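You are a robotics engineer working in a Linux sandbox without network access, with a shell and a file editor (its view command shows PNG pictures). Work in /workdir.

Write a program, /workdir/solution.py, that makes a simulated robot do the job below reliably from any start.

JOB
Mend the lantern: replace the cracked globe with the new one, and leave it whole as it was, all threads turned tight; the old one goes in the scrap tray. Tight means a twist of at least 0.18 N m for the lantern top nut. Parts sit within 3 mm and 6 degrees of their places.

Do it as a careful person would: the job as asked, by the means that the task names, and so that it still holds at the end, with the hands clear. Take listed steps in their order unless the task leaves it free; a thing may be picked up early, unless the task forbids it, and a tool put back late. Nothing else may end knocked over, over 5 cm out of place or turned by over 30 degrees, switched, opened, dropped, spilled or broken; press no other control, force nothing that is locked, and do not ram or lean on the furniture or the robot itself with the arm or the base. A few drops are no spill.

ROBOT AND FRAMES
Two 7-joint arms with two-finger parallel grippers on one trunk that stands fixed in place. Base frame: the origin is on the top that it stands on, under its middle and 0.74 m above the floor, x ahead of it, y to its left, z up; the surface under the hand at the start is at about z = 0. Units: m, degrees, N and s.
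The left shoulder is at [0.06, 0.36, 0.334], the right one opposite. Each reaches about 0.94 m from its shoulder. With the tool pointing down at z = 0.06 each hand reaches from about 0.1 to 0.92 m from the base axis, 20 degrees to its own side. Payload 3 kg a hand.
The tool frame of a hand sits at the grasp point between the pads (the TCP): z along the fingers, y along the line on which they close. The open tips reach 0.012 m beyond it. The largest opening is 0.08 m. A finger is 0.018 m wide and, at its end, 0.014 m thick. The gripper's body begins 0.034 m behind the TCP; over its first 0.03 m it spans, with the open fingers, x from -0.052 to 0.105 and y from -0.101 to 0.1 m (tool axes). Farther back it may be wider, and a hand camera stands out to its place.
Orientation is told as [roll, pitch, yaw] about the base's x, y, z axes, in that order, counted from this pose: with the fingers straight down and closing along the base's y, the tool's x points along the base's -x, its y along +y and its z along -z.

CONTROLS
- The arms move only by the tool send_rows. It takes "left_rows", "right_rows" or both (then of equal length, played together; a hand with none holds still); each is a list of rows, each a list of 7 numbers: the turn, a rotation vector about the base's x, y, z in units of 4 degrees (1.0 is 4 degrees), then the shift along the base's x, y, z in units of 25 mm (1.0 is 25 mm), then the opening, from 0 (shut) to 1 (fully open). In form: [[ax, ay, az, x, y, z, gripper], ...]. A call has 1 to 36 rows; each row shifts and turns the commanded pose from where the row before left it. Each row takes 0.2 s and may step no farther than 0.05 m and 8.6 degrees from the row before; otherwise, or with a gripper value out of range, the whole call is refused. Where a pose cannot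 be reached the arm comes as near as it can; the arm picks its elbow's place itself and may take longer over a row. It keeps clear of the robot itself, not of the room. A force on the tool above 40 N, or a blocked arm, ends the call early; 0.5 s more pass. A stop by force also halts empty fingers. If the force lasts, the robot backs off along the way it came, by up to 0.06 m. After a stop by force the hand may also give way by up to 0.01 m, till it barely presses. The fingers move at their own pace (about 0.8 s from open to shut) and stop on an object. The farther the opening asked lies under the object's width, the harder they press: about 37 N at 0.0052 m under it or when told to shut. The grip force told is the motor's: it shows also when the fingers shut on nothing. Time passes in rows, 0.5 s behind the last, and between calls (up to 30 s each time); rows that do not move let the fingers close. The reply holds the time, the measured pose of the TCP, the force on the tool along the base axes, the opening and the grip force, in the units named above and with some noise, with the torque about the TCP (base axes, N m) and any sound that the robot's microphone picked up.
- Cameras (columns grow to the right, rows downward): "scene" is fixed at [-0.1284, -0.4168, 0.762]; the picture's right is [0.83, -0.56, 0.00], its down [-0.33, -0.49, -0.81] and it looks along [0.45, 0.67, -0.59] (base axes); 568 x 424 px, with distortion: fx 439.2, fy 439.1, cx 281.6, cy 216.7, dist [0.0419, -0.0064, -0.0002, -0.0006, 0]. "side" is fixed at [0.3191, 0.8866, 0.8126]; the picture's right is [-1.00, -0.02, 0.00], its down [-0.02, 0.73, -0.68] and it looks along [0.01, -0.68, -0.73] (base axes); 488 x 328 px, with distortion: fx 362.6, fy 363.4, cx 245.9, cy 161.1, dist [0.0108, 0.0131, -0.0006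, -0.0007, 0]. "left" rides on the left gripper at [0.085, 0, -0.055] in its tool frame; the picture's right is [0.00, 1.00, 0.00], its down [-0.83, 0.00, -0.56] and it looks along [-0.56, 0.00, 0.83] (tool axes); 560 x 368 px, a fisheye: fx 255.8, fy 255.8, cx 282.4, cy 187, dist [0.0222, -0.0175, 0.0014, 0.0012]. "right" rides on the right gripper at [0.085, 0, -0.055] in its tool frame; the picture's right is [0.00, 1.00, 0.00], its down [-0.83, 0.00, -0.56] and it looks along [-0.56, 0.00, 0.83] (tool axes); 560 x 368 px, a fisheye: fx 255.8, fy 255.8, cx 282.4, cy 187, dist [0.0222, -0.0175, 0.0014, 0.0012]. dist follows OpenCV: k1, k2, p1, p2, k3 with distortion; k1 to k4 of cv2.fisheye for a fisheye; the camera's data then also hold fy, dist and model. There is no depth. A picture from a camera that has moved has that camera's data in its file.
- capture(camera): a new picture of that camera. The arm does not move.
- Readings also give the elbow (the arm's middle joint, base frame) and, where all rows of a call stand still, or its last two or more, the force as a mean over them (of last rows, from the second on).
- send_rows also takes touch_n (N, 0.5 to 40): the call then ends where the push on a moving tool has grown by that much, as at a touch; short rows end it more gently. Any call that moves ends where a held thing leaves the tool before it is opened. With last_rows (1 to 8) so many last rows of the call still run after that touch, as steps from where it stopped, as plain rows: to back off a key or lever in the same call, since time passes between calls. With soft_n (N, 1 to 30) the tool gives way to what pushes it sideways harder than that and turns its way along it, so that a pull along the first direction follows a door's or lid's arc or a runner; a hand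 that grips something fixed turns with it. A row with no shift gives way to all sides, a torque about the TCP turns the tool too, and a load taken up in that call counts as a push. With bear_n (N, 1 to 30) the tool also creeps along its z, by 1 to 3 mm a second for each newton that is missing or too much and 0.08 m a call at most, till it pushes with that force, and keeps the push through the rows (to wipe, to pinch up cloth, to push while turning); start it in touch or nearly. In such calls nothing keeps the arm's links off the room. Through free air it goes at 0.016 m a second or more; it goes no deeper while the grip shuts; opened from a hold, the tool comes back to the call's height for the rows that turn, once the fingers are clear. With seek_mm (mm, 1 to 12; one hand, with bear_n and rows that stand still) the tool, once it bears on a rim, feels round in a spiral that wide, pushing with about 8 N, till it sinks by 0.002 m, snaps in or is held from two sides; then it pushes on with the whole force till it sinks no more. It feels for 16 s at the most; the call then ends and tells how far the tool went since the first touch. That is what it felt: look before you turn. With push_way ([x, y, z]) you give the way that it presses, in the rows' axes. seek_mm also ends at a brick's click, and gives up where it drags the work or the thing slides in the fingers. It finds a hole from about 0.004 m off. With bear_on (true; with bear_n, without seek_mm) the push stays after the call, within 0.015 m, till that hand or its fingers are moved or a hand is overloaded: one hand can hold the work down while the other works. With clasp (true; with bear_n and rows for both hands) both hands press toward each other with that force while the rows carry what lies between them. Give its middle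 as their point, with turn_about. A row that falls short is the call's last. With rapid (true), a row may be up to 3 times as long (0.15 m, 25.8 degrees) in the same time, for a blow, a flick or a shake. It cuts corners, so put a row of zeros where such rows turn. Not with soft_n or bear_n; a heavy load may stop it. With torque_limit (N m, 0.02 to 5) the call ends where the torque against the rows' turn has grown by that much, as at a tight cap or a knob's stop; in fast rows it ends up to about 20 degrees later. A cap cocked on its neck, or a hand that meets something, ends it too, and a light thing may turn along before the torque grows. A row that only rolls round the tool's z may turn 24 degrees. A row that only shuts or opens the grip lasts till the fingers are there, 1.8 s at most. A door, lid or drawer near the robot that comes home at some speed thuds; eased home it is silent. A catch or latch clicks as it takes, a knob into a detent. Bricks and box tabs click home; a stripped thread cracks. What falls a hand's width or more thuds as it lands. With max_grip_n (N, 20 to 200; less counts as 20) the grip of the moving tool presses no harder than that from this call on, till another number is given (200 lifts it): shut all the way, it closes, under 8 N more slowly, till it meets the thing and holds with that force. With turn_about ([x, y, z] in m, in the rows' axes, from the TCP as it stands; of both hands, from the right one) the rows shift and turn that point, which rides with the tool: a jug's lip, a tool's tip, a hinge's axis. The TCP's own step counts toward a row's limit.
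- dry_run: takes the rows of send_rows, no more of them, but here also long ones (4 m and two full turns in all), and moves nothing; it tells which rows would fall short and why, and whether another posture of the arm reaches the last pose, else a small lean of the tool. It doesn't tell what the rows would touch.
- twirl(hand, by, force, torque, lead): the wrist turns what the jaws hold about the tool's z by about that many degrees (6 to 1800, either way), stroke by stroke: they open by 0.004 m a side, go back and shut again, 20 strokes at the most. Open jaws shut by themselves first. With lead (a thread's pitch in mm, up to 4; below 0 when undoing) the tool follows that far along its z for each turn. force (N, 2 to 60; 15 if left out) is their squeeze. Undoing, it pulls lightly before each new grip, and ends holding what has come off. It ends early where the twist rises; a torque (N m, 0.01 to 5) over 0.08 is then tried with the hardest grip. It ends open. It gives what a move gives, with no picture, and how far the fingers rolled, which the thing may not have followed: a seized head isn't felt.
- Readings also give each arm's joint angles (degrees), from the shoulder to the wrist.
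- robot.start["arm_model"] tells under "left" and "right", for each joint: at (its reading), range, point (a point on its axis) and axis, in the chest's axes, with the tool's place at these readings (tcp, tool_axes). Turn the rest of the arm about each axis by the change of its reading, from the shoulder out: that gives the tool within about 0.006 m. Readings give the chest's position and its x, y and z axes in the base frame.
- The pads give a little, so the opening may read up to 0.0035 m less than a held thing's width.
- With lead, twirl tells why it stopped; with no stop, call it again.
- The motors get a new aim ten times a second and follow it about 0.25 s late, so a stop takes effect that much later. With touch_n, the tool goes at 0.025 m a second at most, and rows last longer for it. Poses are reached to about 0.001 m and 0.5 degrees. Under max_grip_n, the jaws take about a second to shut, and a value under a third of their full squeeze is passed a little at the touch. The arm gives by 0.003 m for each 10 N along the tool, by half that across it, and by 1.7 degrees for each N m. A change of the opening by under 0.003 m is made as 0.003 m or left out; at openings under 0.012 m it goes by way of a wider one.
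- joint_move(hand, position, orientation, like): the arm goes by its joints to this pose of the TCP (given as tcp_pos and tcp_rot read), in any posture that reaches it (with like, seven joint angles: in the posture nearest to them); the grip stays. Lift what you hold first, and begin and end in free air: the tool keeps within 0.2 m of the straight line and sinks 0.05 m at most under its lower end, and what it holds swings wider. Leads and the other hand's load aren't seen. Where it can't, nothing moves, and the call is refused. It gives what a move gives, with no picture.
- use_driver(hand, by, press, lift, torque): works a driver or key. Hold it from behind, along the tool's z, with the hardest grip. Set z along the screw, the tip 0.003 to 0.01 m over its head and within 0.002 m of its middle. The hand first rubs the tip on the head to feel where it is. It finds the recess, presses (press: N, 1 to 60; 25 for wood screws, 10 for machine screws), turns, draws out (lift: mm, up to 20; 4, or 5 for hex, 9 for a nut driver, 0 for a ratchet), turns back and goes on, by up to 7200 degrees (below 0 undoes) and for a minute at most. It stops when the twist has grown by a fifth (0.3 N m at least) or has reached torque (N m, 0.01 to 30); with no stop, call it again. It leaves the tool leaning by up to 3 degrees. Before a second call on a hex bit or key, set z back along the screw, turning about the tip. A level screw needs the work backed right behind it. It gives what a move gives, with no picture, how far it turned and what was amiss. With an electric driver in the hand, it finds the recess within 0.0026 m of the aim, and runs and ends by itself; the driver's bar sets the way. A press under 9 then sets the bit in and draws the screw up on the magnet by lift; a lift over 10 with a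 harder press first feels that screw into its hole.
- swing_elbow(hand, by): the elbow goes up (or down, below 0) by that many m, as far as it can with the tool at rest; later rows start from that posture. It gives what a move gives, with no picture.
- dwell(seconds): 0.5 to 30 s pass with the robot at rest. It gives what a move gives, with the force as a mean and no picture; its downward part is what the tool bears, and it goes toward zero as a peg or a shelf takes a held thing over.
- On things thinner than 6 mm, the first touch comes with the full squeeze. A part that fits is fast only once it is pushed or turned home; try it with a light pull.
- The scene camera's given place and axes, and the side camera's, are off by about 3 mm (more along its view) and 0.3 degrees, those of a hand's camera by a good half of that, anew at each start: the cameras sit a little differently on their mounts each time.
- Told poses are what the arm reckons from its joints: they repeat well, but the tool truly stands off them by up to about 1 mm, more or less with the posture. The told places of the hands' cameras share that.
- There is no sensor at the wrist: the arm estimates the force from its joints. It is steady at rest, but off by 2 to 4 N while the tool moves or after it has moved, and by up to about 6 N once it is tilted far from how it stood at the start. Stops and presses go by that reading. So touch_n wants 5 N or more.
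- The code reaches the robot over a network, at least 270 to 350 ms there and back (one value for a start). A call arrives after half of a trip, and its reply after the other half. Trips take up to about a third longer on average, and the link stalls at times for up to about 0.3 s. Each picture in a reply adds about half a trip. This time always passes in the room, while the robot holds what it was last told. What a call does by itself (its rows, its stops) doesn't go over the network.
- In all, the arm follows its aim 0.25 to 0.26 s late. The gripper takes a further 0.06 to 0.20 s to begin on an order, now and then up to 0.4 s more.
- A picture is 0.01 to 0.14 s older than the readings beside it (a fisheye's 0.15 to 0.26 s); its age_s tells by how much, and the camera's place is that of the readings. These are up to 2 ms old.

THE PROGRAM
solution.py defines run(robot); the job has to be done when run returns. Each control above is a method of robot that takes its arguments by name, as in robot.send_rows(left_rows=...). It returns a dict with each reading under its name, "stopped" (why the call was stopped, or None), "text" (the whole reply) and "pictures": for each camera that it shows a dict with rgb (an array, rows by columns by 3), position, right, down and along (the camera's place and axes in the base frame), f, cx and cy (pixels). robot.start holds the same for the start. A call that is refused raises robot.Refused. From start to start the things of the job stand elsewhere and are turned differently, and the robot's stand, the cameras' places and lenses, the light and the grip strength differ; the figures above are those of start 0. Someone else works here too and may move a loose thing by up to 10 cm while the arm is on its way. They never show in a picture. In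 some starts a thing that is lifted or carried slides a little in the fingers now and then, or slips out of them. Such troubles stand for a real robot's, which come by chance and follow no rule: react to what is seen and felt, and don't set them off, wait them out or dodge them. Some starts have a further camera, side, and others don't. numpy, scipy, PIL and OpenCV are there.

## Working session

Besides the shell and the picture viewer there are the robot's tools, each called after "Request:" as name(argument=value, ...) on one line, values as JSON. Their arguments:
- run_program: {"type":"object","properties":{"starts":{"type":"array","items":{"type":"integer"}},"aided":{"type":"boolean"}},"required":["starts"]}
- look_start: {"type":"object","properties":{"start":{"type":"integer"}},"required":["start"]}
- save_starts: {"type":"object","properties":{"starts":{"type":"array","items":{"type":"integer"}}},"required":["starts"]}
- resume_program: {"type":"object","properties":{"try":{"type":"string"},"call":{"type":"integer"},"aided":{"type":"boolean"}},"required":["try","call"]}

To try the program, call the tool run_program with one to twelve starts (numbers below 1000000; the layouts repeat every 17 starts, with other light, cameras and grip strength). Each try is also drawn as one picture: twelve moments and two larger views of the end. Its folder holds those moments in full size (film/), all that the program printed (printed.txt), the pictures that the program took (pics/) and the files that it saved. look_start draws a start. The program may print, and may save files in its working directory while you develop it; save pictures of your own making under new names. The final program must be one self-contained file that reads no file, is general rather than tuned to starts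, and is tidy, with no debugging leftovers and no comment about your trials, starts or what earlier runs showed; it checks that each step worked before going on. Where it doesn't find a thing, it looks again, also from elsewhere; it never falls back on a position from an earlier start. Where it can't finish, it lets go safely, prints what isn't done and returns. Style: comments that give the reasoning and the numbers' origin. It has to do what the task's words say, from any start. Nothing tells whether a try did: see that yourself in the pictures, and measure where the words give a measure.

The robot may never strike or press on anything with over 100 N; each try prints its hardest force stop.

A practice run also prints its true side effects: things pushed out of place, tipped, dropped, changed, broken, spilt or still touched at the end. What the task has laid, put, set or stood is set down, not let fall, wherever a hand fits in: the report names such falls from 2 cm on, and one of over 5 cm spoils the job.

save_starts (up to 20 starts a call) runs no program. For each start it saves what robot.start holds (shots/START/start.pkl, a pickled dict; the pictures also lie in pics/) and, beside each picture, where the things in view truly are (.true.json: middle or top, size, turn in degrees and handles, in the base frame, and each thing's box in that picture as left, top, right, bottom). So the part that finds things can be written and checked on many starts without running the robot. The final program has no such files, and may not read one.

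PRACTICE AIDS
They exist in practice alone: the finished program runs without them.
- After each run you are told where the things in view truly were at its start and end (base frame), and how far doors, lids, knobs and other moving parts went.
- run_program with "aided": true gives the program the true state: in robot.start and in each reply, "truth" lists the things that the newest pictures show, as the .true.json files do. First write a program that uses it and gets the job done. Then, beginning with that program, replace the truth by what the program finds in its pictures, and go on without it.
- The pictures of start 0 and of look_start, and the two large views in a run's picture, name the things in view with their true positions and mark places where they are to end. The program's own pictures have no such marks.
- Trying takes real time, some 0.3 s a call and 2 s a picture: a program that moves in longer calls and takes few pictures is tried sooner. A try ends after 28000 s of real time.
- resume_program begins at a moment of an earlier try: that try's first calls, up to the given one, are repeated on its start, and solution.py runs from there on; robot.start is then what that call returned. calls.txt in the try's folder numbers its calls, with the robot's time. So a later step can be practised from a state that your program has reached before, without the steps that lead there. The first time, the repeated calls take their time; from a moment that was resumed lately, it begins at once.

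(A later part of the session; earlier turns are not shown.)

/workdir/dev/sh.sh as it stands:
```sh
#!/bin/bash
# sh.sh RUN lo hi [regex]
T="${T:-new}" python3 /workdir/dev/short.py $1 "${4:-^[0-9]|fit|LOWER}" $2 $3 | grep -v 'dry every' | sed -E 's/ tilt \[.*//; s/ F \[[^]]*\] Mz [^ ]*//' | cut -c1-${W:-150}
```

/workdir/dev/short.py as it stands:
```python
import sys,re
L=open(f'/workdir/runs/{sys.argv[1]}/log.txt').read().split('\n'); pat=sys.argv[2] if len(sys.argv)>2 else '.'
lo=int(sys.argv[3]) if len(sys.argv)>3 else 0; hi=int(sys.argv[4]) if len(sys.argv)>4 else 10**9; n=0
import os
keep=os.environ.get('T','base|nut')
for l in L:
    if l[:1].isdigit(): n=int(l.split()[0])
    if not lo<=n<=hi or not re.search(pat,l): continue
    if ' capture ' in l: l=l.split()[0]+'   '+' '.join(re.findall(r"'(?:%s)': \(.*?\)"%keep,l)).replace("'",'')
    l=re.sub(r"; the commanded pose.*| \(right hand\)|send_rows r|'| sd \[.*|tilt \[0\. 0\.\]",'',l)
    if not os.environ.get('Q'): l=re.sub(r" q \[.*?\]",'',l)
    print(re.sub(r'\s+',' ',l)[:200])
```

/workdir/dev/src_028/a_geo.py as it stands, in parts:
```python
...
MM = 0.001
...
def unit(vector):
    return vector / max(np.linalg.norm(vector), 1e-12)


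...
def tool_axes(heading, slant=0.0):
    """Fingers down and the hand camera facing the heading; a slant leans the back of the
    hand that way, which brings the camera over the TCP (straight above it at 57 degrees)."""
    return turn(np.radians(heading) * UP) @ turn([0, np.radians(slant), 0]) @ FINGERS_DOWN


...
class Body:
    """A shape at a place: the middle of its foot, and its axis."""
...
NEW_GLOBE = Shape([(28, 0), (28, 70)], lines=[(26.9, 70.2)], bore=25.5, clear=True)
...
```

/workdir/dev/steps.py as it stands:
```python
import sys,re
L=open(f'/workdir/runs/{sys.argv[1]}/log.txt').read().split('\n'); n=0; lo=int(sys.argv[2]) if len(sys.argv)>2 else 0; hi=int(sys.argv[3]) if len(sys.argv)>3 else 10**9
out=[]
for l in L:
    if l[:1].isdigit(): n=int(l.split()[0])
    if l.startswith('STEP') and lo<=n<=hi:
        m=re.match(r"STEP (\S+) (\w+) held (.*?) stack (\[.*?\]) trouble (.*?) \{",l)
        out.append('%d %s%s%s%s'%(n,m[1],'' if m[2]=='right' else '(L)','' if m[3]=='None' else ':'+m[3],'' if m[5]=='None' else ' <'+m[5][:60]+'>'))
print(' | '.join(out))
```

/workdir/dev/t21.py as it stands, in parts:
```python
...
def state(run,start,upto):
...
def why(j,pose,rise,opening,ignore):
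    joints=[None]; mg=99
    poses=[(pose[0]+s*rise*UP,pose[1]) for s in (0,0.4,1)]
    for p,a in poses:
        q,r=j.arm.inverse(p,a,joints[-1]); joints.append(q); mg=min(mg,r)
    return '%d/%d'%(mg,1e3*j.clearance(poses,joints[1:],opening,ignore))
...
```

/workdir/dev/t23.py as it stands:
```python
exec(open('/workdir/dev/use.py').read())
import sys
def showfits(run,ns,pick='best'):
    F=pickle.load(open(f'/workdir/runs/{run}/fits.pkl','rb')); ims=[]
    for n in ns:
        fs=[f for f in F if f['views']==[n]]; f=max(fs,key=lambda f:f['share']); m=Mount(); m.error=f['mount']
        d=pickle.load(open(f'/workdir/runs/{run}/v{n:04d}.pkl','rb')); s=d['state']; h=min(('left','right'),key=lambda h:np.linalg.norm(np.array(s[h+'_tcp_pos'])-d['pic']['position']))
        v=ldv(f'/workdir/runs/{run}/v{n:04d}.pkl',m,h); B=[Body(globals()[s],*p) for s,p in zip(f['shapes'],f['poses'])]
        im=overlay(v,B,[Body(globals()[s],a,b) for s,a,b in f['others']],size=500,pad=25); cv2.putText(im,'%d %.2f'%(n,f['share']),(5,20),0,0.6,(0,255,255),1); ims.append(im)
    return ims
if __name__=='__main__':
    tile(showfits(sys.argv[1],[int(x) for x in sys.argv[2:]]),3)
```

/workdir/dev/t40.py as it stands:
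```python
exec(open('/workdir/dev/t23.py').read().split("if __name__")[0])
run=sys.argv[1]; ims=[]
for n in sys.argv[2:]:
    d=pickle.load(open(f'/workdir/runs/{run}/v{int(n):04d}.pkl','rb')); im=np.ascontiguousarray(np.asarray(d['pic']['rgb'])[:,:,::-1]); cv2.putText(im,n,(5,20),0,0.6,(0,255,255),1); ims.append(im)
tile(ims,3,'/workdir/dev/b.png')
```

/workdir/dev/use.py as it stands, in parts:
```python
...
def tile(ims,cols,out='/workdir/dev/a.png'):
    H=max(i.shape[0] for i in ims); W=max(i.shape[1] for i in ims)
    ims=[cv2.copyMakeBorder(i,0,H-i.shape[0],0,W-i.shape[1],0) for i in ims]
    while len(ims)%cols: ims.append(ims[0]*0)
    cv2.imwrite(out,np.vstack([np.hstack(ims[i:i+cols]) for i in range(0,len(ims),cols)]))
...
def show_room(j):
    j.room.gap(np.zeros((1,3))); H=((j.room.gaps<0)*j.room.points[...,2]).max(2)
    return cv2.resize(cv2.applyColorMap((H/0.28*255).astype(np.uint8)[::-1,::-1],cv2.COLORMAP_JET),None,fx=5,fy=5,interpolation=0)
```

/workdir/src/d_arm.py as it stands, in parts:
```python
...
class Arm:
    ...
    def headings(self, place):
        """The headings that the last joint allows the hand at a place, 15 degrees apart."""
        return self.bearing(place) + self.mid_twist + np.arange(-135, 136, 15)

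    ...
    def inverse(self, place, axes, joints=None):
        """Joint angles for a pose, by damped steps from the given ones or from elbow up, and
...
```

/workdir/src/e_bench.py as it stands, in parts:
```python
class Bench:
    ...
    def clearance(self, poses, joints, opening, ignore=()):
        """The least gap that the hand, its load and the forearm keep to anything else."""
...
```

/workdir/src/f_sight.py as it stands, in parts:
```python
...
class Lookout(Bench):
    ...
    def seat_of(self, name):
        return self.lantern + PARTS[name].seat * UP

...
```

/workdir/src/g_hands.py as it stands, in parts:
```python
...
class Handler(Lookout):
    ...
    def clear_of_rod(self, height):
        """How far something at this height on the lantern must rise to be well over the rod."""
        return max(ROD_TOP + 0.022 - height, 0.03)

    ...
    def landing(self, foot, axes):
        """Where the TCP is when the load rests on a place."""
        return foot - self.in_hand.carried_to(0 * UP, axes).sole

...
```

```bash
cd /workdir; W=170 dev/sh.sh 031_start94 511 700 '^[0-9]+ |fit|STEP|LOWER' | grep -v 'dry \|swing' | head -70; cat > dev/t41.py <<'E'
exec(open('/workdir/dev/t21.py').read().split("if __name__")[0])
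j=state('031_start94',94,438)
print(j.things.keys(), j.arm.side)
j.held='new globe'; j.things.pop('new globe',None)
j.in_hand=Body(NEW_GLOBE,np.array([-40.61,0.79,41.4])*MM,unit(np.array([1,0,-1.0])))
print(j.slant)
foot=j.seat_of('new globe'); rise=j.clear_of_rod(foot[2])
for h in j.arm.headings(foot):
    a=tool_axes(h,j.slant); print(round(h),why(j,(j.landing(foot,a),a),rise,0.056,['base']))
tile([show_room(j)],1)
E
python3 dev/t41.py; python3 dev/t40.py 031_start94 391 508 515
```

```text
511 t832.8 send_rows l 4 [0.4143, -0.1803, 0.1406] [-0.3, 45.0, -26.9] w 0.0801 0.0 
STEP search left held None stack [] trouble None {base: [274.1, 81.4, 0.4], tray: [255.9, -151.6, 0.0], nut: [492.6, -159.9, 0.2], hood: [434.1, -80.2, 0.5], ring: [494.1
578 t860.2 send_rows l 1 [0.4143, -0.1803, 0.1403] [-0.3, 45.0, -26.9] w 0.0801 0.1 
579 t861.2 send_rows l 1 [0.4143, -0.1803, 0.1403] [-0.3, 45.0, -26.9] w 0.0801 0.1 
580 t862.7 send_rows l 3 [0.4149, -0.1804, 0.1707] [-0.3, 45.0, -26.8] w 0.0801 0.1 
dict_keys(['base', 'tray', 'nut', 'hood', 'ring', 'old globe']) right
45.0
-26 42/82
-11 49/59
4 56/26
19 62/12
34 67/7
49 66/26
64 65/66
79 66/54
94 68/36
109 62/27
124 56/13
139 49/-19
154 42/-46
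169 36/-41
184 30/-18
199 26/-23
214 24/-12
229 -1/2
244 -1/-22Traceback (most recent call last):
  File "/workdir/dev/t40.py", line 4, in <module>
    d=pickle.load(open(f'/workdir/runs/{run}/v{int(n):04d}.pkl','rb')); im=np.ascontiguousarray(np.asarray(d['pic']['rgb'])[:,:,::-1]); cv2.putText(im,n,(5,20),0,0.6,(0,255,255),1); ims.append(im)
                  ~~~~^^^^^^^^^^^^^^^^^^^^^^^^^^^^^^^^^^^^^^^^^^^^^^^
FileNotFoundError: [Errno 2] No such file or directory: '/workdir/runs/031_start94/v0515.pkl'
```

```bash
cd /workdir; grep -E '^5(0[3-9]|1[0-9]|2[0-5]|7[0-9]) ' runs/031_start94/log.txt | cut -c1-260; cat >> dev/t41.py <<'E'
arm=j.arm
print(arm.aim[0])
for h in np.arange(0.088,0.5,0.03):
    p=(np.r_[arm.aim[0][:2],h],arm.aim[1]); print(round(h,3),'%.0f'%(1e3*j.clearance([p],[arm.inverse(*p)[0]],0.056)))
E
python3 dev/t41.py | tail -16;  python3 dev/t40.py 031_start94 421 433 508
```

```text
503 dry every row is in reach
504 dry every row is in reach
505 t826.1 send_rows l 9  [0.4154, -0.1807, 0.2502] [0.0, 45.0, -26.5] F [-1.1, -0.3, -0.9] Mz -0.06 w 0.0801 0.0 q [47, 65, 9, 30, 14, 126, 31] 
506 dry every row is in reach
507 t828.4 send_rows l 5  [0.4145, -0.181, 0.1097] [-0.4, 45.1, -26.9] F [0.3, -0.1, -0.3] Mz 0.08 w 0.0801 0.1 q [47, 67, 7, 45, 12, 109, 26] 
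508 capture left {'base': (273, 81, 99, -137, 0), 'new': (353, -238, 35, 175, 0), 'ring': (495, -300, 11, 168, 0), 'hood': (434, -79, 13, -137, 0), 'nut': (493, -158, 7, -168, 0), 'cra': (256, -150, 39, -154, 0), 'tray': (255, -147, 15, 62, 0)}
509 t830.0 send_rows l 1  [0.4144, -0.1808, 0.1102] [-0.3, 45.0, -26.9] F [-0.2, 0.4, -1.0] Mz 0.06 w 0.0801 0.0 q [47, 67, 7, 45, 12, 109, 26] 
510 t831.1 send_rows l 1  [0.4143, -0.1808, 0.1101] [-0.3, 45.0, -26.9] F [-0.3, 0.4, -1.1] Mz 0.05 w 0.0801 0.0 q [47, 67, 7, 45, 12, 109, 26] 
511 t832.8 send_rows l 4  [0.4143, -0.1803, 0.1406] [-0.3, 45.0, -26.9] F [-0.2, -0.1, -1.5] Mz -0.14 w 0.0801 0.0 q [47, 64, 8, 46, 12, 111, 26] 
512 dry left hand would fall short: row 4, 5, 6, 7, 8, 9, 10, 11, 12 (row 4: the arm is stretched; short by 0.01 m and 0.0 degrees; another posture of the arm reaches the last pose)
513 dry left hand would fall short: row 4, 5, 6, 7, 8, 9, 10, 11, 13 (row 4: the arm is stretched; short by 0.01 m and 0.0 degrees; another posture of the arm reaches the last pose)
514 dry left hand would fall short: row 4, 5 (row 4: the arm is stretched; short by 0.01 m and 0.0 degrees; another posture of the arm reaches the last pose)
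515 dry left hand would fall short: row 4, 5 (row 4: the arm is stretched; short by 0.01 m and 0.0 degrees; another posture of the arm reaches the last pose)
516 dry left hand would fall short: row 4, 5, 6, 7, 8, 9, 10, 11, 12, 14 (row 4: the arm is stretched; short by 0.01 m and 0.0 degrees; another posture of the arm reaches the last pose)
517 dry left hand would fall short: row 4, 5 (row 4: the arm is stretched; short by 0.01 m and 0.0 degrees; another posture of the arm reaches the last pose)
518 dry left hand would fall short: row 4, 5 (row 4: the arm is stretched; short by 0.01 m and 0.0 degrees; another posture of the arm reaches the last pose)
519 dry left hand would fall short: row 4, 5 (row 4: the arm is stretched; short by 0.01 m and 0.0 degrees; another posture of the arm reaches the last pose)
520 dry left hand would fall short: row 4, 5 (row 4: the arm is stretched; short by 0.01 m and 0.0 degrees; another posture of the arm reaches the last pose)
521 dry left hand would fall short: row 4, 5 (row 4: the arm is stretched; short by 0.01 m and 0.0 degrees; another posture of the arm reaches the last pose)
522 dry left hand would fall short: row 4, 5 (row 4: the arm is stretched; short by 0.01 m and 0.0 degrees; another posture of the arm reaches the last pose)
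523 dry left hand would fall short: row 4, 5 (row 4: the arm is stretched; short by 0.01 m and 0.0 degrees; another posture of the arm reaches the last pose)
524 dry left hand would fall short: row 4, 5 (row 4: the arm is stretched; short by 0.01 m and 0.0 degrees; another posture of the arm reaches the last pose)
525 dry left hand would fall short: row 4, 5 (row 4: the arm is stretched; short by 0.01 m and 0.0 degrees; another posture of the arm reaches the last pose)
570 dry left hand would fall short: row 4, 5, 6, 7 (row 4: the arm is stretched; short by 0.012 m and 0.0 degrees; another posture of the arm reaches the last pose)
571 dry left hand would fall short: row 4, 5, 6, 7 (row 4: the arm is stretched; short by 0.012 m and 0.0 degrees; another posture of the arm reaches the last pose)
572 dry left hand would fall short: row 4, 5, 6, 7 (row 4: the arm is stretched; short by 0.012 m and 0.0 degrees; another posture of the arm reaches the last pose)
573 dry left hand would fall short: row 4, 5, 6, 7 (row 4: the arm is stretched; short by 0.012 m and 0.0 degrees; another posture of the arm reaches the last pose)
574 dry left hand would fall short: row 4, 5, 6, 7 (row 4: the arm is stretched; short by 0.012 m and 0.0 degrees; another posture of the arm reaches the last pose)
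575 dry left hand would fall short: row 4, 5, 6, 7 (row 4: the arm is stretched; short by 0.012 m and 0.0 degrees; another posture of the arm reaches the last pose)
576 dry left hand would fall short: row 4, 5, 6, 7 (row 4: the arm is stretched; short by 0.012 m and 0.0 degrees; another posture of the arm reaches the last pose)
577 dry left hand would fall short: row 4, 5, 6, 7 (row 4: the arm is stretched; short by 0.012 m and 0.0 degrees; another posture of the arm reaches the last pose)
578 t860.2 send_rows l 1  [0.4143, -0.1803, 0.1403] [-0.3, 45.0, -26.9] F [-0.4, 0.0, -1.5] Mz -0.14 w 0.0801 0.1 q [47, 64, 8, 46, 12, 111, 26] 
579 t861.2 send_rows l 1  [0.4143, -0.1803, 0.1403] [-0.3, 45.0, -26.9] F [-0.4, 0.0, -1.5] Mz -0.14 w 0.0801 0.1 q [47, 64, 8, 46, 12, 111, 26] 
244 -1/-22
[ 0.59 -0.2   0.06]
0.088 46
0.118 46
0.148 39
0.178 20
0.208 10
0.238 14
0.268 27
0.298 46
0.328 71
0.358 99
0.388 118
0.418 134
0.448 153
0.478 183
```

View /workdir/dev/a.png

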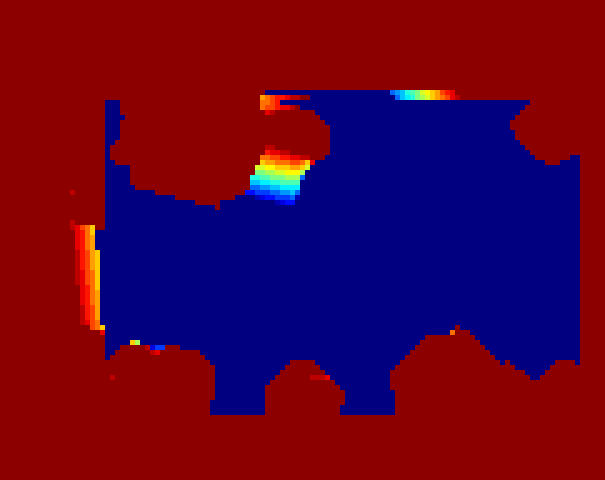

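View /workdir/dev/b.png

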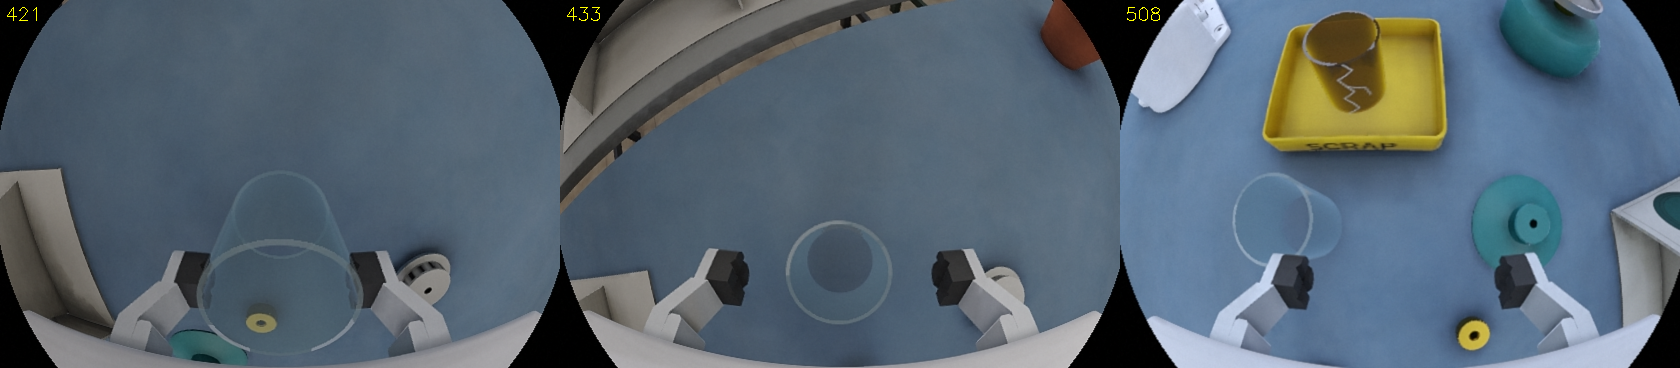

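```bash
cd /workdir; for f in runs/0[23]*_start*/log.txt; do r=$(basename $(dirname $f)); grep -B4 "slipped out of the fingers" $f | grep -E "^[0-9]+ t|slipped" | tail -n 6 | awk -v r=$r '/slipped/{match($0,/the [a-z ]* slipped/); print r, substr($0,RSTART,RLENGTH), "|", prev; next} {prev=substr($0,1,110) " ... " substr($0,length($0)-90)}' ; done | cut -c1-290
```

```text
023_start45 the nut slipped | 533 t810.9 send_rows r 8  [0.2269, 0.1095, 0.153] [0.1, 0.1, -118.7] F [0.6, 1.2, 1.1] Mz 0.05 w 0.0 30.2 q [2 ... ow 7 (right hand): the held thing left the tool; the commanded pose is now the measured one
028_start46 the new globe slipped | 507 t772.1 send_rows r 5  [0.4312, -0.035, 0.0755] [0.4, 44.7, 158.5] F [-2.4, 2.3, 0.2] Mz -0.2 w 0.058 0.0 q ... ow 5 (right hand): the held thing left the tool; the commanded pose is now the measured one
028_start52 the ring slipped | 376 t595.1 send_rows r 5  [0.2932, 0.0762, 0.2447] [-0.3, -0.4, 62.1] F [2.0, -1.0, -0.8] Mz 0.17 w 0.0 29.5 q ... ow 5 (right hand): the held thing left the tool; the commanded pose is now the measured one
028_start58 the hood slipped | 423 t676.6 send_rows r 6  [0.4915, -0.2633, 0.1708] [-0.1, 0.2, 162.6] F [0.0, -1.0, 0.1] Mz 0.04 w 0.0 32.1 q ... ow 4 (right hand): the held thing left the tool; the commanded pose is now the measured one
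030_start71 the hood slipped | 270 t455.1 send_rows r 10  [0.3814, 0.1566, 0.2378] [0.1, -0.1, -1.9] F [2.3, -2.5, -3.1] Mz -0.19 w 0.0 26.9  ... ow 9 (right hand): the held thing left the tool; the commanded pose is now the measured one
030_start72 the old globe slipped | 388 t665.3 send_rows r 24  [0.2863, 0.1154, 0.1849] [-0.1, 44.9, 19.8] F [-1.8, -1.7, -1.4] Mz 0.0 w 0.0396 0. ... ow 9 (right hand): the held thing left the tool; the commanded pose is now the measured one
030_start97 the nut slipped | 588 t955.9 send_rows r 5  [0.366, 0.0444, 0.0441] [-0.1, 0.1, 98.0] F [1.3, 0.8, -1.5] Mz -0.19 w 0.0 24.2 q [ ... ow 5 (right hand): the held thing left the tool; the commanded pose is now the measured one
031_start72 the nut slipped | 300 t527.0 send_rows r 5  [0.2848, 0.1134, 0.2429] [-0.1, 0.0, -24.9] F [-0.8, 0.9, 1.0] Mz -0.16 w 0.0 18.0 q ... ow 5 (right hand): the held thing left the tool; the commanded pose is now the measured one
031_start72 the hood slipped | 358 t600.3 send_rows r 10  [0.2839, 0.1144, 0.2274] [-0.2, 0.0, 20.0] F [0.7, -0.1, -0.3] Mz -0.18 w 0.0 27.0  ... ow 7 (right hand): the held thing left the tool; the commanded pose is now the measured one
031_start87 the ring slipped | 505 t860.7 send_rows r 7  [0.5359, -0.0762, 0.0645] [-0.1, 0.1, 30.5] F [0.2, -0.1, -1.7] Mz -0.04 w 0.0 27.9  ... ow 1 (right hand): the held thing left the tool; the commanded pose is now the measured one
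031_start87 the nut slipped | 589 t980.2 send_rows r 6  [0.5578, -0.1743, 0.0535] [0.2, 0.1, 50.1] F [0.0, -0.3, -1.8] Mz 0.0 w 0.0 27.0 q [ ... ow 1 (right hand): the held thing left the tool; the commanded pose is now the measured one
031_start96 the new globe slipped | 396 t631.7 send_rows r 6  [0.4155, 0.2835, 0.2013] [0.0, 15.0, 121.1] F [-0.9, 1.1, -1.0] Mz -0.01 w 0.0416 0. ... ow 4 (right hand): the held thing left the tool; the commanded pose is now the measured one
```

```bash
cd /workdir; grep -n STEP runs/031_start96/log.txt | cut -c1-110 | head -40; grep -B22 -A2 "slipped out" runs/031_start96/log.txt | head -30 | cut -c1-250
```

```text
1:STEP survey left held None stack [] trouble None {}
31:STEP calibrate right held None stack ['old globe', 'ring', 'hood', 'nut'] trouble None {'base': [377.2, 182
73:STEP find_new_globe right held None stack ['old globe', 'ring', 'hood', 'nut'] trouble None {'base': [376.5
102:STEP take_nut_off right held None stack ['old globe', 'ring', 'hood', 'nut'] trouble None {'base': [376.5,
339:STEP put_aside right held nut stack ['old globe', 'ring', 'hood'] trouble None {'base': [392.7, 188.7, 0.8
355:STEP pick right held None stack ['old globe', 'ring', 'hood'] trouble None {'base': [392.7, 188.7, 0.8], '
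371:STEP put_aside right held hood stack ['old globe', 'ring'] trouble None {'base': [393.1, 188.6, 0.7], 'old
386:STEP pick right held None stack ['old globe', 'ring'] trouble None {'base': [393.1, 188.6, 0.7], 'old glob
401:STEP put_aside right held ring stack ['old globe'] trouble None {'base': [393.0, 189.0, 0.3], 'old globe':
416:STEP pick right held None stack ['old globe'] trouble None {'base': [393.0, 189.0, 0.3], 'old globe': [393
435:STEP scrap right held old globe stack [] trouble None {'base': [392.7, 188.9, 0.5], 'tray': [321.2, -61.3,
450:STEP pick right held None stack [] trouble None {'base': [392.7, 188.9, 0.5], 'tray': [321.2, -61.3, 0.0],
485:STEP put_aside right held new globe stack [] trouble None {'base': [392.7, 188.9, 0.5], 'tray': [321.2, -6
488:STEP back_off right held None stack [] trouble Unfinished('the new globe slipped out of the fingers') {'ba
492:STEP search right held None stack [] trouble None {'base': [392.7, 188.9, 0.5], 'tray': [321.2, -61.3, 0.0
378 dry right hand would fall short: row 9 (row 9: the arm is stretched; short by 0.006 m and 3.0 degrees; no clear posture reaches the last pose from here; it does with the tool turned by [13.0, -22.0, 15.0]
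379 dry right hand would fall short: row 9 (row 9: the arm is stretched; short by 0.006 m and 3.0 degrees; no clear posture reaches the last pose from here; it does with the tool turned by [13.0, -22.0, 15.0]
380 dry every row is in reach
381 dry every row is in reach
382 t607.4 send_rows r 18  [0.403, 0.2534, 0.3046] [0.0, 30.2, 118.8] F [-1.6, 0.6, -1.9] Mz -0.08 w 0.0797 0.1 q [64, 48, 8, 51, -28, 102, -49] 
383 dry right hand would fall short: row 1 (row 1: the arm is stretched; short by 0.011 m and 1.0 degrees; no clear posture reaches the last pose from here; it does with the tool turned by [13.0, -22.0, 15.0]
384 dry every row is in reach
385 dry every row is in reach
386 t609.8 send_rows r 2  [0.4157, 0.2841, 0.3049] [0.1, 15.3, 121.2] F [-1.4, 0.4, -0.4] Mz -0.1 w 0.0797 0.0 q [58, 47, 12, 52, -21, 92, -53] 
387 dry every row is in reach
388 t619.0 send_rows r 6 {'touch_n': 12} [0.4163, 0.2834, 0.1064] [0.1, 15.3, 121.1] F [-1.8, 0.1, 0.2] Mz 0.09 w 0.0797 0.0 q [57, 56, 11, 66, -24, 70, -47] 
389 capture right {'base': (392, 188, 99, -32, 0), 'new': (415, 283, 35, -75, 0), 'ring': (453, 49, 11, -14, 0), 'hood': (474, -232, 13, -73, 0), 'nut': (553, -111, 7, -70, 0), 'cra': (320, -62, 39, -41, 0), 'tray': (320, -60, 15, -90, 0)}
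   fit ['NEW_GLOBE'] dof 3 share 1.00 87 at [415.69 284.16   0.78] d [0.37 0.54 1.69] tilt [0. 0.] sd [0.08 0.11 0.2 ]
390 t620.6 send_rows r 1  [0.4153, 0.284, 0.1056] [0.1, 15.3, 121.1] F [0.2, 0.8, 0.8] Mz -0.03 w 0.0797 0.1 q [57, 56, 11, 65, -24, 70, -47] 
391 t623.5 send_rows r 10 {'touch_n': 8} [0.4158, 0.2845, 0.0583] [0.1, 15.3, 121.2] F [-0.1, 1.2, 0.0] Mz 0.0 w 0.0797 0.1 q [57, 61, 11, 64, -24, 67, -46] 
392 t625.5 send_rows r 1 {'max_grip_n': 20} [0.4165, 0.2838, 0.0585] [0.1, 14.8, 121.1] F [-0.3, 0.8, 1.4] Mz -0.04 w 0.0554 17.0 q [57, 60, 11, 64, -24, 66, -46] 
393 capture right {'base': (392, 188, 99, -32, 0), 'new': (416, 284, 35, -74, 0), 'ring': (453, 49, 11, -14, 0), 'hood': (474, -232, 13, -73, 0), 'nut': (553, -111, 7, -70, 0), 'cra': (320, -62, 39, -41, 0), 'tray': (320, -60, 15, -90, 0)}
   fit ['NEW_GLOBE'] dof 3 share 0.85 79 at [416.71 284.92   1.08] d [0.67 0.55 0.3 ] tilt [0.08 0.05] sd [0.1  0.05 0.15]
394 t627.9 send_rows r 5  [0.4163, 0.2842, 0.0885] [0.1, 14.8, 121.1] F [-0.7, 1.8, -1.3] Mz -0.17 w 0.0554 17.6 q [57, 57, 11, 65, -24, 68, -47] 
STEP put_aside right held new globe stack [] trouble None {'base': [392.7, 188.9, 0.5], 'tray': [321.2, -61.3, 0.0], 'nut': [553.1, -110.5, 0.6], 'hood': [474.2, -231.6, 0.5], 'ring': [453.0, 49.5, 0.9], 'old globe': [320.9, -60.7, 4.5]}
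395 dry every row is in reach
396 t631.7 send_rows r 6  [0.4155, 0.2835, 0.2013] [0.0, 15.0, 121.1] F [-0.9, 1.1, -1.0] Mz -0.01 w 0.0416 0.0 q [56, 49, 13, 64, -22, 78, -49] stopped in row 4 (right hand): the held thing left the tool; the commanded pose is now the measured one
STEP back_off right held None stack [] trouble Unfinished('the new globe slipped out of the fingers') {'base': [392.7, 188.9, 0.5], 'tray': [321.2, -61.3, 0.0], 'nut': [553.1, -110.5, 0.6], 'hood': [474.2, -231.6, 0.5], 'ring': [453.0, 49.5, 0.9], 'o
397 t632.8 send_rows r 1  [0.4156, 0.2835, 0.2014] [0.0, 15.0, 121.1] F [-0.7, 0.9, -1.1] Mz -0.02 w 0.0154 0.1 q [56, 49, 13, 64, -22, 78, -49] 
398 t634.1 send_rows r 1  [0.4156, 0.2835, 0.2013] [0.0, 15.0, 121.1] F [-1.1, 1.0, -0.9] Mz -0.01 w 0.0308 0.1 q [56, 49, 13, 64, -22, 78, -49] 
```

```bash
cd /workdir; python3 dev/steps.py 031_start84 | tail -8; awk '/STEP tighten/{f=1} f' runs/031_start84/log.txt | grep -E 'NUT' | cut -c1-120; cat runs/031_start84/printed.txt | tail -5
```

```text
0 survey(L) | 25 calibrate | 61 find_new_globe | 61 take_nut_off | 262 put_aside:nut | 273 pick | 284 put_aside:hood | 296 pick | 308 put_aside:ring | 319 pick | 330 scrap:old globe | 341 pick | 353 seat:new globe | 365 pick | 376 seat:ring | 388 pick | 399 seat:hood | 410 pick | 421 seat:nut | 432 tighten | 1036 inspect | 1050 None
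   fit ['NUT'] dof 3 share 0.88 101 at [326.24 122.39 193.31] d [-0.01 -0.22  0.56] tilt [0. 0.] sd [0.13 0.2  0.3 ]
NUT 6.56 true 5.5 yaw nut -55 hood -174 base -130 [0.328, 0.121]
   fit ['NUT'] dof 3 share 0.86 101 at [326.   122.78 192.48] d [-0.2  -0.07 -0.89] tilt [0. 0.] sd [0.12 0.2  0.29]
NUT 5.68 true 5.5 yaw nut 43 hood -174 base -130 [0.327, 0.121]
   fit ['NUT'] dof 3 share 0.91 101 at [325.43 123.05 191.03] d [-0.02  0.08 -2.02] tilt [0. 0.] sd [0.12 0.19 0.28]
NUT 3.65 true 4.5 yaw nut 139 hood -173 base -131 [0.327, 0.122]
   fit ['NUT'] dof 3 share 0.91 100 at [325.05 123.73 190.46] d [ 0.27 -0.05 -0.41] tilt [0. 0.] sd [0.13 0.2  0.3 ]
NUT 3.24 true 3.5 yaw nut -137 hood -173 base -132 [0.326, 0.123]
   fit ['NUT'] dof 3 share 0.90 99 at [324.6  124.   189.82] d [ 0.01 -0.   -0.9 ] tilt [0. 0.] sd [0.12 0.2  0.3 ]
NUT 2.34 true 2.5 yaw nut -46 hood -174 base -132 [0.326, 0.123]
   fit ['NUT'] dof 3 share 0.91 99 at [323.98 124.86 189.09] d [ 0.23 -0.21 -0.72] tilt [0. 0.] sd [0.12 0.2  0.3 ]
NUT 1.62 true 2.5 yaw nut 44 hood -175 base -133 [0.325, 0.124]
   fit ['NUT'] dof 3 share 0.82 99 at [323.12 126.57 188.09] d [-0.6   0.16 -0.6 ] tilt [0. 0.] sd [0.12 0.2  0.31]
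NUT 1.02 true 1.5 yaw nut 156 hood -175 base -133 [0.325, 0.126]
   fit ['NUT'] dof 3 share 0.86 99 at [322.77 127.92 187.39] d [ 0.04  0.03 -0.71] tilt [0. 0.] sd [0.13 0.2  0.3 ]
NUT 0.31 true 0.5 yaw nut -97 hood -176 base -134 [0.324, 0.127]
   fit ['NUT'] dof 3 share 0.80 99 at [322.43 129.88 186.92] d [-0.02  0.23 -0.8 ] tilt [0. 0.] sd [0.13 0.21 0.31]
NUT -0.49 true 0.5 yaw nut 11 hood -176 base -135 [0.324, 0.128]
   fit ['NUT'] dof 3 share 0.90 97 at [320.96 131.96 186.9 ] d [ 0.2  -0.09  0.35] tilt [0. 0.] sd [0.12 0.21 0.31]
NUT -0.14 true -0.5 yaw nut -76 hood 179 base -140 [0.322, 0.131]
   fit ['NUT'] dof 3 share 0.80 97 at [319.05 132.08 186.75] d [ 0.07 -0.16 -0.12] tilt [0. 0.] sd [0.13 0.21 0.31]
NUT -0.26 true -0.5 yaw nut -79 hood 176 base -142 [0.32, 0.131]
The nut is tight: it stood a twist of 0.21 and then of 0.31 N m.
Done: the lantern is whole with the new globe, and the old globe is in the tray.
```

```bash
cd /workdir; for r in 031_start{72,83,85,86,87,88,89,93}; do echo $r; awk '/STEP tighten/{f=1} f' runs/$r/log.txt | grep -E '^NUT' | awk '{printf "%s/%s ",$2,$4} END{print ""}'; grep -i 'tight\|Trying' runs/$r/printed.txt | cut -c1-130; done
```

```text
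031_start72
6.48/5.5 5.78/5.5 5.05/4.5 4.06/3.5 3.61/2.5 2.69/2.5 1.97/1.5 1.40/0.5 0.54/-0.5 0.57/-0.5 0.61/-0.5 
Trying again: the nut slipped out of the fingers.
Trying again: the hood slipped out of the fingers.
The nut is tight: it stood a twist of 0.27 and then of 0.34 N m.
031_start83
6.08/5.5 5.65/5.5 4.42/4.5 4.29/3.5 3.39/2.5 2.15/2.5 1.92/1.5 0.69/0.5 -0.16/0.5 -0.11/-0.5 -0.12/-0.5 
The nut is tight: it stood a twist of 0.38 and then of 0.41 N m.
031_start85
7.01/5.5 6.03/5.5 5.33/4.5 4.22/3.5 3.55/2.5 2.72/2.5 1.70/1.5 1.39/0.5 0.56/-0.5 0.63/-0.5 0.65/-0.5 
The nut is tight: it stood a twist of 0.40 and then of 0.42 N m.
031_start86
6.61/5.5 5.15/5.5 5.10/4.5 4.07/3.5 3.18/2.5 2.21/2.5 1.04/1.5 1.16/0.5 0.39/-0.5 0.42/-0.5 0.48/-0.5 
The nut is tight: it stood a twist of 0.24 and then of 0.25 N m.
031_start87
6.12/5.5 5.32/5.5 4.61/4.5 3.68/3.5 3.03/3.5 2.28/2.5 1.13/1.5 0.55/0.5 0.35/0.5 0.15/-0.5 0.17/-0.5 
Trying again: the old globe slipped out of the fingers.
Trying again: the ring slipped out of the fingers.
Trying again: the nut slipped out of the fingers.
The nut is tight: it stood a twist of 0.27 and then of 0.39 N m.
031_start88
6.19/5.5 5.41/5.5 4.59/4.5 4.02/3.5 2.98/2.5 2.75/2.5 1.53/1.5 0.74/0.5 0.28/0.5 0.20/-0.5 0.19/-0.5 
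The nut is tight: it stood a twist of 0.25 and then of 0.32 N m.
031_start89
6.49/5.5 5.53/5.5 4.53/4.5 3.71/3.5 3.06/2.5 2.30/2.5 1.55/1.5 0.37/0.5 -0.00/-0.5 0.12/-0.5 0.23/-0.5 
Trying again: the hood is not where it was.
The nut is tight: it stood a twist of 0.25 and then of 0.32 N m.
031_start93
5.78/5.5 4.94/5.5 4.06/4.5 3.82/3.5 3.01/2.5 2.59/2.5 1.48/1.5 0.84/0.5 0.33/-0.5 0.23/-0.5 0.29/-0.5 
Trying again: the hand was stopped: the force on the tool passed its limit at 42 N (the readings are from after the stop).
The nut is tight: it stood a twist of 0.31 and then of 0.31 N m.
```

```bash
cd /workdir; W=200; awk '/STEP tighten/{f=1} f' runs/031_start84/log.txt | grep -E '^(5[6-9][0-9]|6[0-2][0-9]) |^NUT' | sed -E 's/ q \[.*//' | cut -c1-150 | sed -n 7,70p
```

```text
560 t911.8 send_rows r 1  [0.3236, 0.1262, 0.2049] [0.0, 0.1, 177.8] F [-1.2, 1.2, 0.0] Mz 0.13 w 0.0323 0.1
561 t912.8 send_rows r 1  [0.3236, 0.1262, 0.205] [0.0, 0.1, 177.8] F [-1.2, 1.3, 0.0] Mz 0.13 w 0.0323 0.1
562 t913.9 send_rows r 1 {'touch_n': 8} [0.3238, 0.1255, 0.2076] [0.0, 0.1, 177.8] F [-1.1, 1.3, -0.2] Mz 0.04 w 0.0323 0.1
563 t915.8 send_rows r 1 {'max_grip_n': 32} [0.3237, 0.125, 0.2073] [-0.1, 0.1, 177.8] F [-1.1, 0.9, -0.5] Mz 0.05 w 0.0243 26.0
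564 t917.2 send_rows r 3  [0.3238, 0.1253, 0.2062] [-0.1, 0.1, 177.9] F [-3.7, -4.4, 13.3] Mz 0.12 w 0.0243 26.6
565 t918.2 send_rows r 1  [0.3242, 0.1251, 0.205] [0.0, -0.1, 171.2] F [-3.6, -5.2, 15.5] Mz 0.18 w 0.0243 26.3
566 t919.6 send_rows r 3  [0.3242, 0.1249, 0.2049] [0.0, -0.1, 171.2] F [-0.8, 0.6, 1.0] Mz 0.18 w 0.0243 26.9
567 t921.4 send_rows r 1  [0.3242, 0.1249, 0.2049] [0.0, -0.1, 171.2] F [-0.7, 0.8, 0.6] Mz 0.16 w 0.0323 0.0
568 t922.4 send_rows r 1  [0.3242, 0.1249, 0.2049] [0.0, -0.1, 171.2] F [-0.6, 0.7, 0.5] Mz 0.16 w 0.0323 0.0
569 t923.4 send_rows r 1 {'touch_n': 8} [0.3238, 0.1254, 0.2075] [0.0, -0.1, 171.2] F [-1.6, 0.7, 0.3] Mz 0.09 w 0.0323 0.1
570 t925.7 send_rows r 1 {'max_grip_n': 32} [0.3239, 0.1253, 0.2085] [0.0, -0.1, 171.1] F [-1.2, -2.9, 1.2] Mz 0.07 w 0.0239 26.6
571 t927.1 send_rows r 3  [0.3239, 0.1253, 0.2082] [-0.2, -0.1, 171.2] F [-2.7, -4.9, 14.8] Mz 0.12 w 0.0239 26.4
572 t928.1 send_rows r 1  [0.3239, 0.1254, 0.2082] [-0.3, 0.0, 164.0] F [-2.7, -4.1, 17.0] Mz 0.11 w 0.0239 26.7
573 t929.1 send_rows r 1  [0.3241, 0.1258, 0.2083] [-0.1, -0.1, 157.0] F [-4.3, -6.1, 18.0] Mz 0.04 w 0.0239 25.8
574 t930.2 send_rows r 1  [0.3239, 0.1255, 0.2081] [-0.2, -0.1, 150.0] F [-0.9, -5.6, 17.4] Mz 0.0 w 0.0239 26.3
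575 t931.2 send_rows r 1  [0.3239, 0.1255, 0.2081] [-0.2, -0.1, 143.0] F [-1.4, -3.7, 17.6] Mz 0.08 w 0.0239 25.9
576 t932.2 send_rows r 1  [0.324, 0.1255, 0.2081] [-0.3, -0.2, 136.2] F [-1.3, -4.6, 17.3] Mz 0.15 w 0.0239 26.1
577 t933.2 send_rows r 1  [0.324, 0.1256, 0.208] [-0.2, 0.0, 129.0] F [0.0, -6.0, 18.6] Mz 0.09 w 0.0239 26.0
578 t934.2 send_rows r 1  [0.324, 0.1257, 0.208] [-0.1, -0.1, 122.0] F [-0.9, -6.8, 18.0] Mz 0.06 w 0.0239 26.0
579 t935.2 send_rows r 1  [0.324, 0.1257, 0.208] [-0.2, -0.3, 115.2] F [-1.2, -4.9, 17.5] Mz 0.05 w 0.0239 26.1
580 t936.2 send_rows r 1  [0.3241, 0.1257, 0.208] [-0.1, -0.3, 108.3] F [-2.1, -5.1, 16.7] Mz 0.02 w 0.0239 26.0
581 t937.5 send_rows r 1  [0.324, 0.1255, 0.2079] [-0.1, -0.2, 101.1] F [-0.4, -5.1, 18.4] Mz 0.07 w 0.0239 25.7
582 t938.6 send_rows r 1  [0.324, 0.1256, 0.2079] [0.0, -0.3, 94.0] F [-0.7, -6.8, 18.9] Mz 0.02 w 0.0239 27.0
583 t939.7 send_rows r 1  [0.3241, 0.1256, 0.2079] [-0.1, -0.2, 87.1] F [-1.4, -4.8, 17.3] Mz 0.09 w 0.0239 26.2
584 t940.8 send_rows r 1  [0.3241, 0.1256, 0.2079] [0.0, -0.3, 80.0] F [-3.9, -5.1, 18.0] Mz -0.03 w 0.0239 26.7
585 t941.9 send_rows r 1  [0.3242, 0.1256, 0.2079] [0.0, -0.3, 73.0] F [-2.1, -5.0, 17.4] Mz 0.01 w 0.0239 26.1
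586 t943.1 send_rows r 1  [0.3242, 0.1257, 0.2078] [0.0, -0.3, 65.9] F [-1.1, -5.7, 18.3] Mz 0.12 w 0.0239 26.2
587 t944.1 send_rows r 1  [0.3243, 0.1257, 0.2078] [0.1, -0.3, 59.0] F [-2.1, -5.9, 18.7] Mz 0.14 w 0.0239 26.2
588 t945.1 send_rows r 1  [0.3243, 0.1257, 0.2078] [0.2, -0.3, 52.1] F [-0.8, -5.3, 18.3] Mz 0.09 w 0.0239 26.4
589 t946.1 send_rows r 1  [0.3244, 0.1257, 0.2078] [0.2, -0.2, 45.2] F [-1.4, -4.6, 17.3] Mz 0.11 w 0.0239 26.5
590 t947.2 send_rows r 1  [0.3244, 0.1257, 0.2078] [0.2, -0.2, 37.9] F [-1.2, -5.3, 17.7] Mz 0.08 w 0.0239 26.6
591 t948.2 send_rows r 1  [0.3245, 0.1257, 0.2077] [0.2, -0.1, 31.0] F [-1.2, -4.0, 16.0] Mz -0.02 w 0.0239 26.1
592 t949.2 send_rows r 1  [0.3245, 0.1257, 0.2077] [0.2, 0.0, 24.1] F [-3.6, -4.7, 16.9] Mz 0.02 w 0.0239 26.0
593 t950.2 send_rows r 1  [0.3245, 0.1256, 0.2077] [0.3, -0.2, 17.1] F [-2.6, -4.7, 17.3] Mz 0.07 w 0.0239 26.2
594 t951.2 send_rows r 1  [0.3247, 0.1257, 0.2077] [0.2, 0.0, 10.1] F [-1.8, -6.3, 18.0] Mz 0.11 w 0.0239 26.8
595 t952.2 send_rows r 1  [0.3247, 0.1256, 0.2077] [0.2, 0.0, 2.8] F [-3.0, -4.5, 16.0] Mz 0.13 w 0.0239 26.3
596 t953.2 send_rows r 1  [0.3247, 0.1256, 0.2076] [0.3, -0.1, -3.9] F [-2.3, -3.9, 17.4] Mz 0.14 w 0.0239 26.2
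597 t954.4 send_rows r 1  [0.3247, 0.1255, 0.2076] [0.2, 0.1, -11.2] F [-2.5, -4.5, 17.8] Mz 0.12 w 0.0239 26.5
598 t955.4 send_rows r 1  [0.3247, 0.1255, 0.2076] [0.2, 0.1, -18.1] F [-1.4, -4.3, 19.8] Mz 0.14 w 0.0239 26.5
599 t956.4 send_rows r 1  [0.3246, 0.1255, 0.2076] [0.2, 0.1, -24.9] F [-0.5, -4.5, 18.9] Mz 0.03 w 0.0239 26.3
600 t957.8 send_rows r 3  [0.3243, 0.1253, 0.2077] [0.2, 0.0, -24.9] F [2.8, 1.7, 0.7] Mz 0.01 w 0.0239 26.6
601 t959.2 send_rows r 1  [0.3234, 0.1249, 0.2075] [0.2, 0.1, -24.9] F [0.6, 0.3, 0.3] Mz 0.0 w 0.0422 0.0
602 t961.1 send_rows r 5  [0.3233, 0.1251, 0.2481] [0.2, 0.1, -24.9] F [0.3, 0.6, 0.4] Mz -0.07 w 0.0422 0.1
603 dry every row is in reach
604 dry every row is in reach
605 t966.2 send_rows r 18  [0.3232, 0.1254, 0.2478] [0.0, -0.1, 115.9] F [-0.3, 0.1, 1.3] Mz 0.19 w 0.0422 0.1
606 dry every row is in reach
607 t970.7 send_rows r 16  [0.3226, 0.1255, 0.2475] [0.0, 0.1, -119.0] F [1.5, 1.3, -0.1] Mz 0.19 w 0.0422 0.0
608 capture right {'base': (325, 126, 99, -133, 0), 'new': (324, 125, 112, -128, 0), 'hood': (325, 125, 175, -175, 0), 'nut': (325, 126, 195, 156, 0),
NUT 1.02 true 1.5 yaw nut 156 hood -175 base -133 [0.325, 0.126]
609 t972.3 send_rows r 1  [0.3231, 0.1268, 0.2483] [0.0, 0.1, -119.1] F [0.6, 1.2, -0.6] Mz 0.16 w 0.0422 0.1
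610 t975.0 send_rows r 9 {'touch_n': 8} [0.3235, 0.1267, 0.2063] [0.0, 0.1, -119.1] F [0.0, -0.2, -1.2] Mz 0.14 w 0.0422 0.2
611 t977.0 send_rows r 1 {'max_grip_n': 32} [0.324, 0.1263, 0.2067] [0.0, 0.0, -119.2] F [1.8, -2.5, -0.3] Mz 0.12 w 0.0251 26.2
612 t978.5 send_rows r 3  [0.3246, 0.1268, 0.2046] [0.1, 0.3, -119.2] F [3.2, -3.9, 9.6] Mz 0.12 w 0.0251 25.3
613 t980.1 send_rows r 1  [0.3251, 0.1274, 0.2022] [0.0, 0.4, -126.0] F [3.7, -1.5, 10.9] Mz 0.15 w 0.0243 26.3
614 t981.3 send_rows r 2  [0.3247, 0.1271, 0.2023] [0.0, 0.3, -126.0] F [3.0, 2.1, -0.1] Mz 0.12 w 0.0243 26.0
615 t983.0 send_rows r 1  [0.3234, 0.1271, 0.2023] [-0.1, 0.2, -126.1] F [-0.3, 0.9, 0.3] Mz 0.08 w 0.0323 0.1
616 t984.1 send_rows r 1  [0.3234, 0.1271, 0.2022] [0.0, 0.2, -126.1] F [-0.3, 1.0, 0.3] Mz 0.08 w 0.0323 0.1
617 t985.1 send_rows r 1 {'touch_n': 8} [0.3233, 0.1272, 0.2063] [-0.1, 0.3, -126.1] F [-0.6, -0.3, 0.3] Mz -0.01 w 0.0323 0.1
618 t987.1 send_rows r 1 {'max_grip_n': 32} [0.3237, 0.1265, 0.2063] [0.0, 0.3, -126.1] F [2.2, -0.7, 0.4] Mz 0.01 w 0.0243 27.2
619 t988.6 send_rows r 3  [0.3245, 0.1269, 0.2056] [0.0, 0.5, -126.2] F [1.3, -7.2, 15.1] Mz 0.05 w 0.0243 26.3
620 t989.6 send_rows r 1  [0.3247, 0.1265, 0.205] [-0.1, 0.4, -133.1] F [0.2, -7.5, 14.3] Mz 0.03 w 0.0243 26.0
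621 t990.6 send_rows r 1  [0.3249, 0.1268, 0.2042] [-0.2, 0.4, -139.8] F [-1.3, -6.2, 14.3] Mz 0.1 w 0.0243 26.8
622 t991.6 send_rows r 1  [0.325, 0.1268, 0.2038] [-0.3, 0.4, -147.2] F [-0.5, -8.0, 16.4] Mz 0.11 w 0.0243 26.1
```

```bash
cd /workdir; for r in 031_start{72,83,84,85,86,87,88,89,93} 030_start{61,69,71,73,74,75}; do echo -n "$r: "; grep -E '^NUT' runs/$r/log.txt | awk '{d=($7-$11+720)%360; a[NR]=d} END{print "first",a[1],"last",a[NR-2],a[NR-1],a[NR]}' | tr '\n' ' '; grep -o 'twist of.*' runs/$r/printed.txt; done; ls runs/031_start84 | grep -v '^v0' 
```

```text
031_start72: first 0 last 64 38 34 twist of 0.27 and then of 0.34 N m.
031_start83: first 0 last 292 256 253 twist of 0.38 and then of 0.41 N m.
031_start84: first 0 last 146 64 63 twist of 0.21 and then of 0.31 N m.
031_start85: first 0 last 338 311 311 twist of 0.40 and then of 0.42 N m.
031_start86: first 0 last 340 321 312 twist of 0.24 and then of 0.25 N m.
031_start87: first 0 last 31 340 341 twist of 0.27 and then of 0.39 N m.
031_start88: first 0 last 32 340 340 twist of 0.25 and then of 0.32 N m.
031_start89: first 0 last 74 46 44 twist of 0.25 and then of 0.32 N m.
031_start93: first 0 last 193 169 168 twist of 0.31 and then of 0.31 N m.
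030_start61: first 0 last 84 71 69 twist of 0.26 and then of 0.31 N m.
030_start69: first 0 last 48 23 17 twist of 0.30 and then of 0.27 N m.
030_start71: first 0 last 354 347 339 twist of 0.29 and then of 0.30 N m.
030_start73: first 0 last 246 215 215 twist of 0.30 and then of 0.41 N m.
030_start74: first 0 last 56 22 16 twist of 0.24 and then of 0.34 N m.
030_start75: first 0 last 293 262 256 twist of 0.27 and then of 0.32 N m.
calls.txt
film
film.png
fits.pkl
log.txt
pics
printed.txt
solution.py
v1036.pkl
v1044.pkl
v1050.pkl
```

```bash
cd /workdir; grep -hoiE "(sound|microphone|heard)[^|]*" runs/0[23]*/log.txt | sed -E 's/[0-9.]+/N/g' | sort | uniq -c | sort -rn | head; grep -E "^39[6-9] |^40[0-3] " runs/031_start96/log.txt | cut -c150-420; sed -n 395,399p runs/031_start96/calls.txt | cut -c1-300
```

```text
      2 heard: thud 
ped in row 4 (right hand): the held thing left the tool; the commanded pose is now the measured one







395 630.1 s dry_run
396 631.7 s send_rows
397 632.8 s send_rows
398 634.1 s send_rows
399 635.5 s send_rows
```

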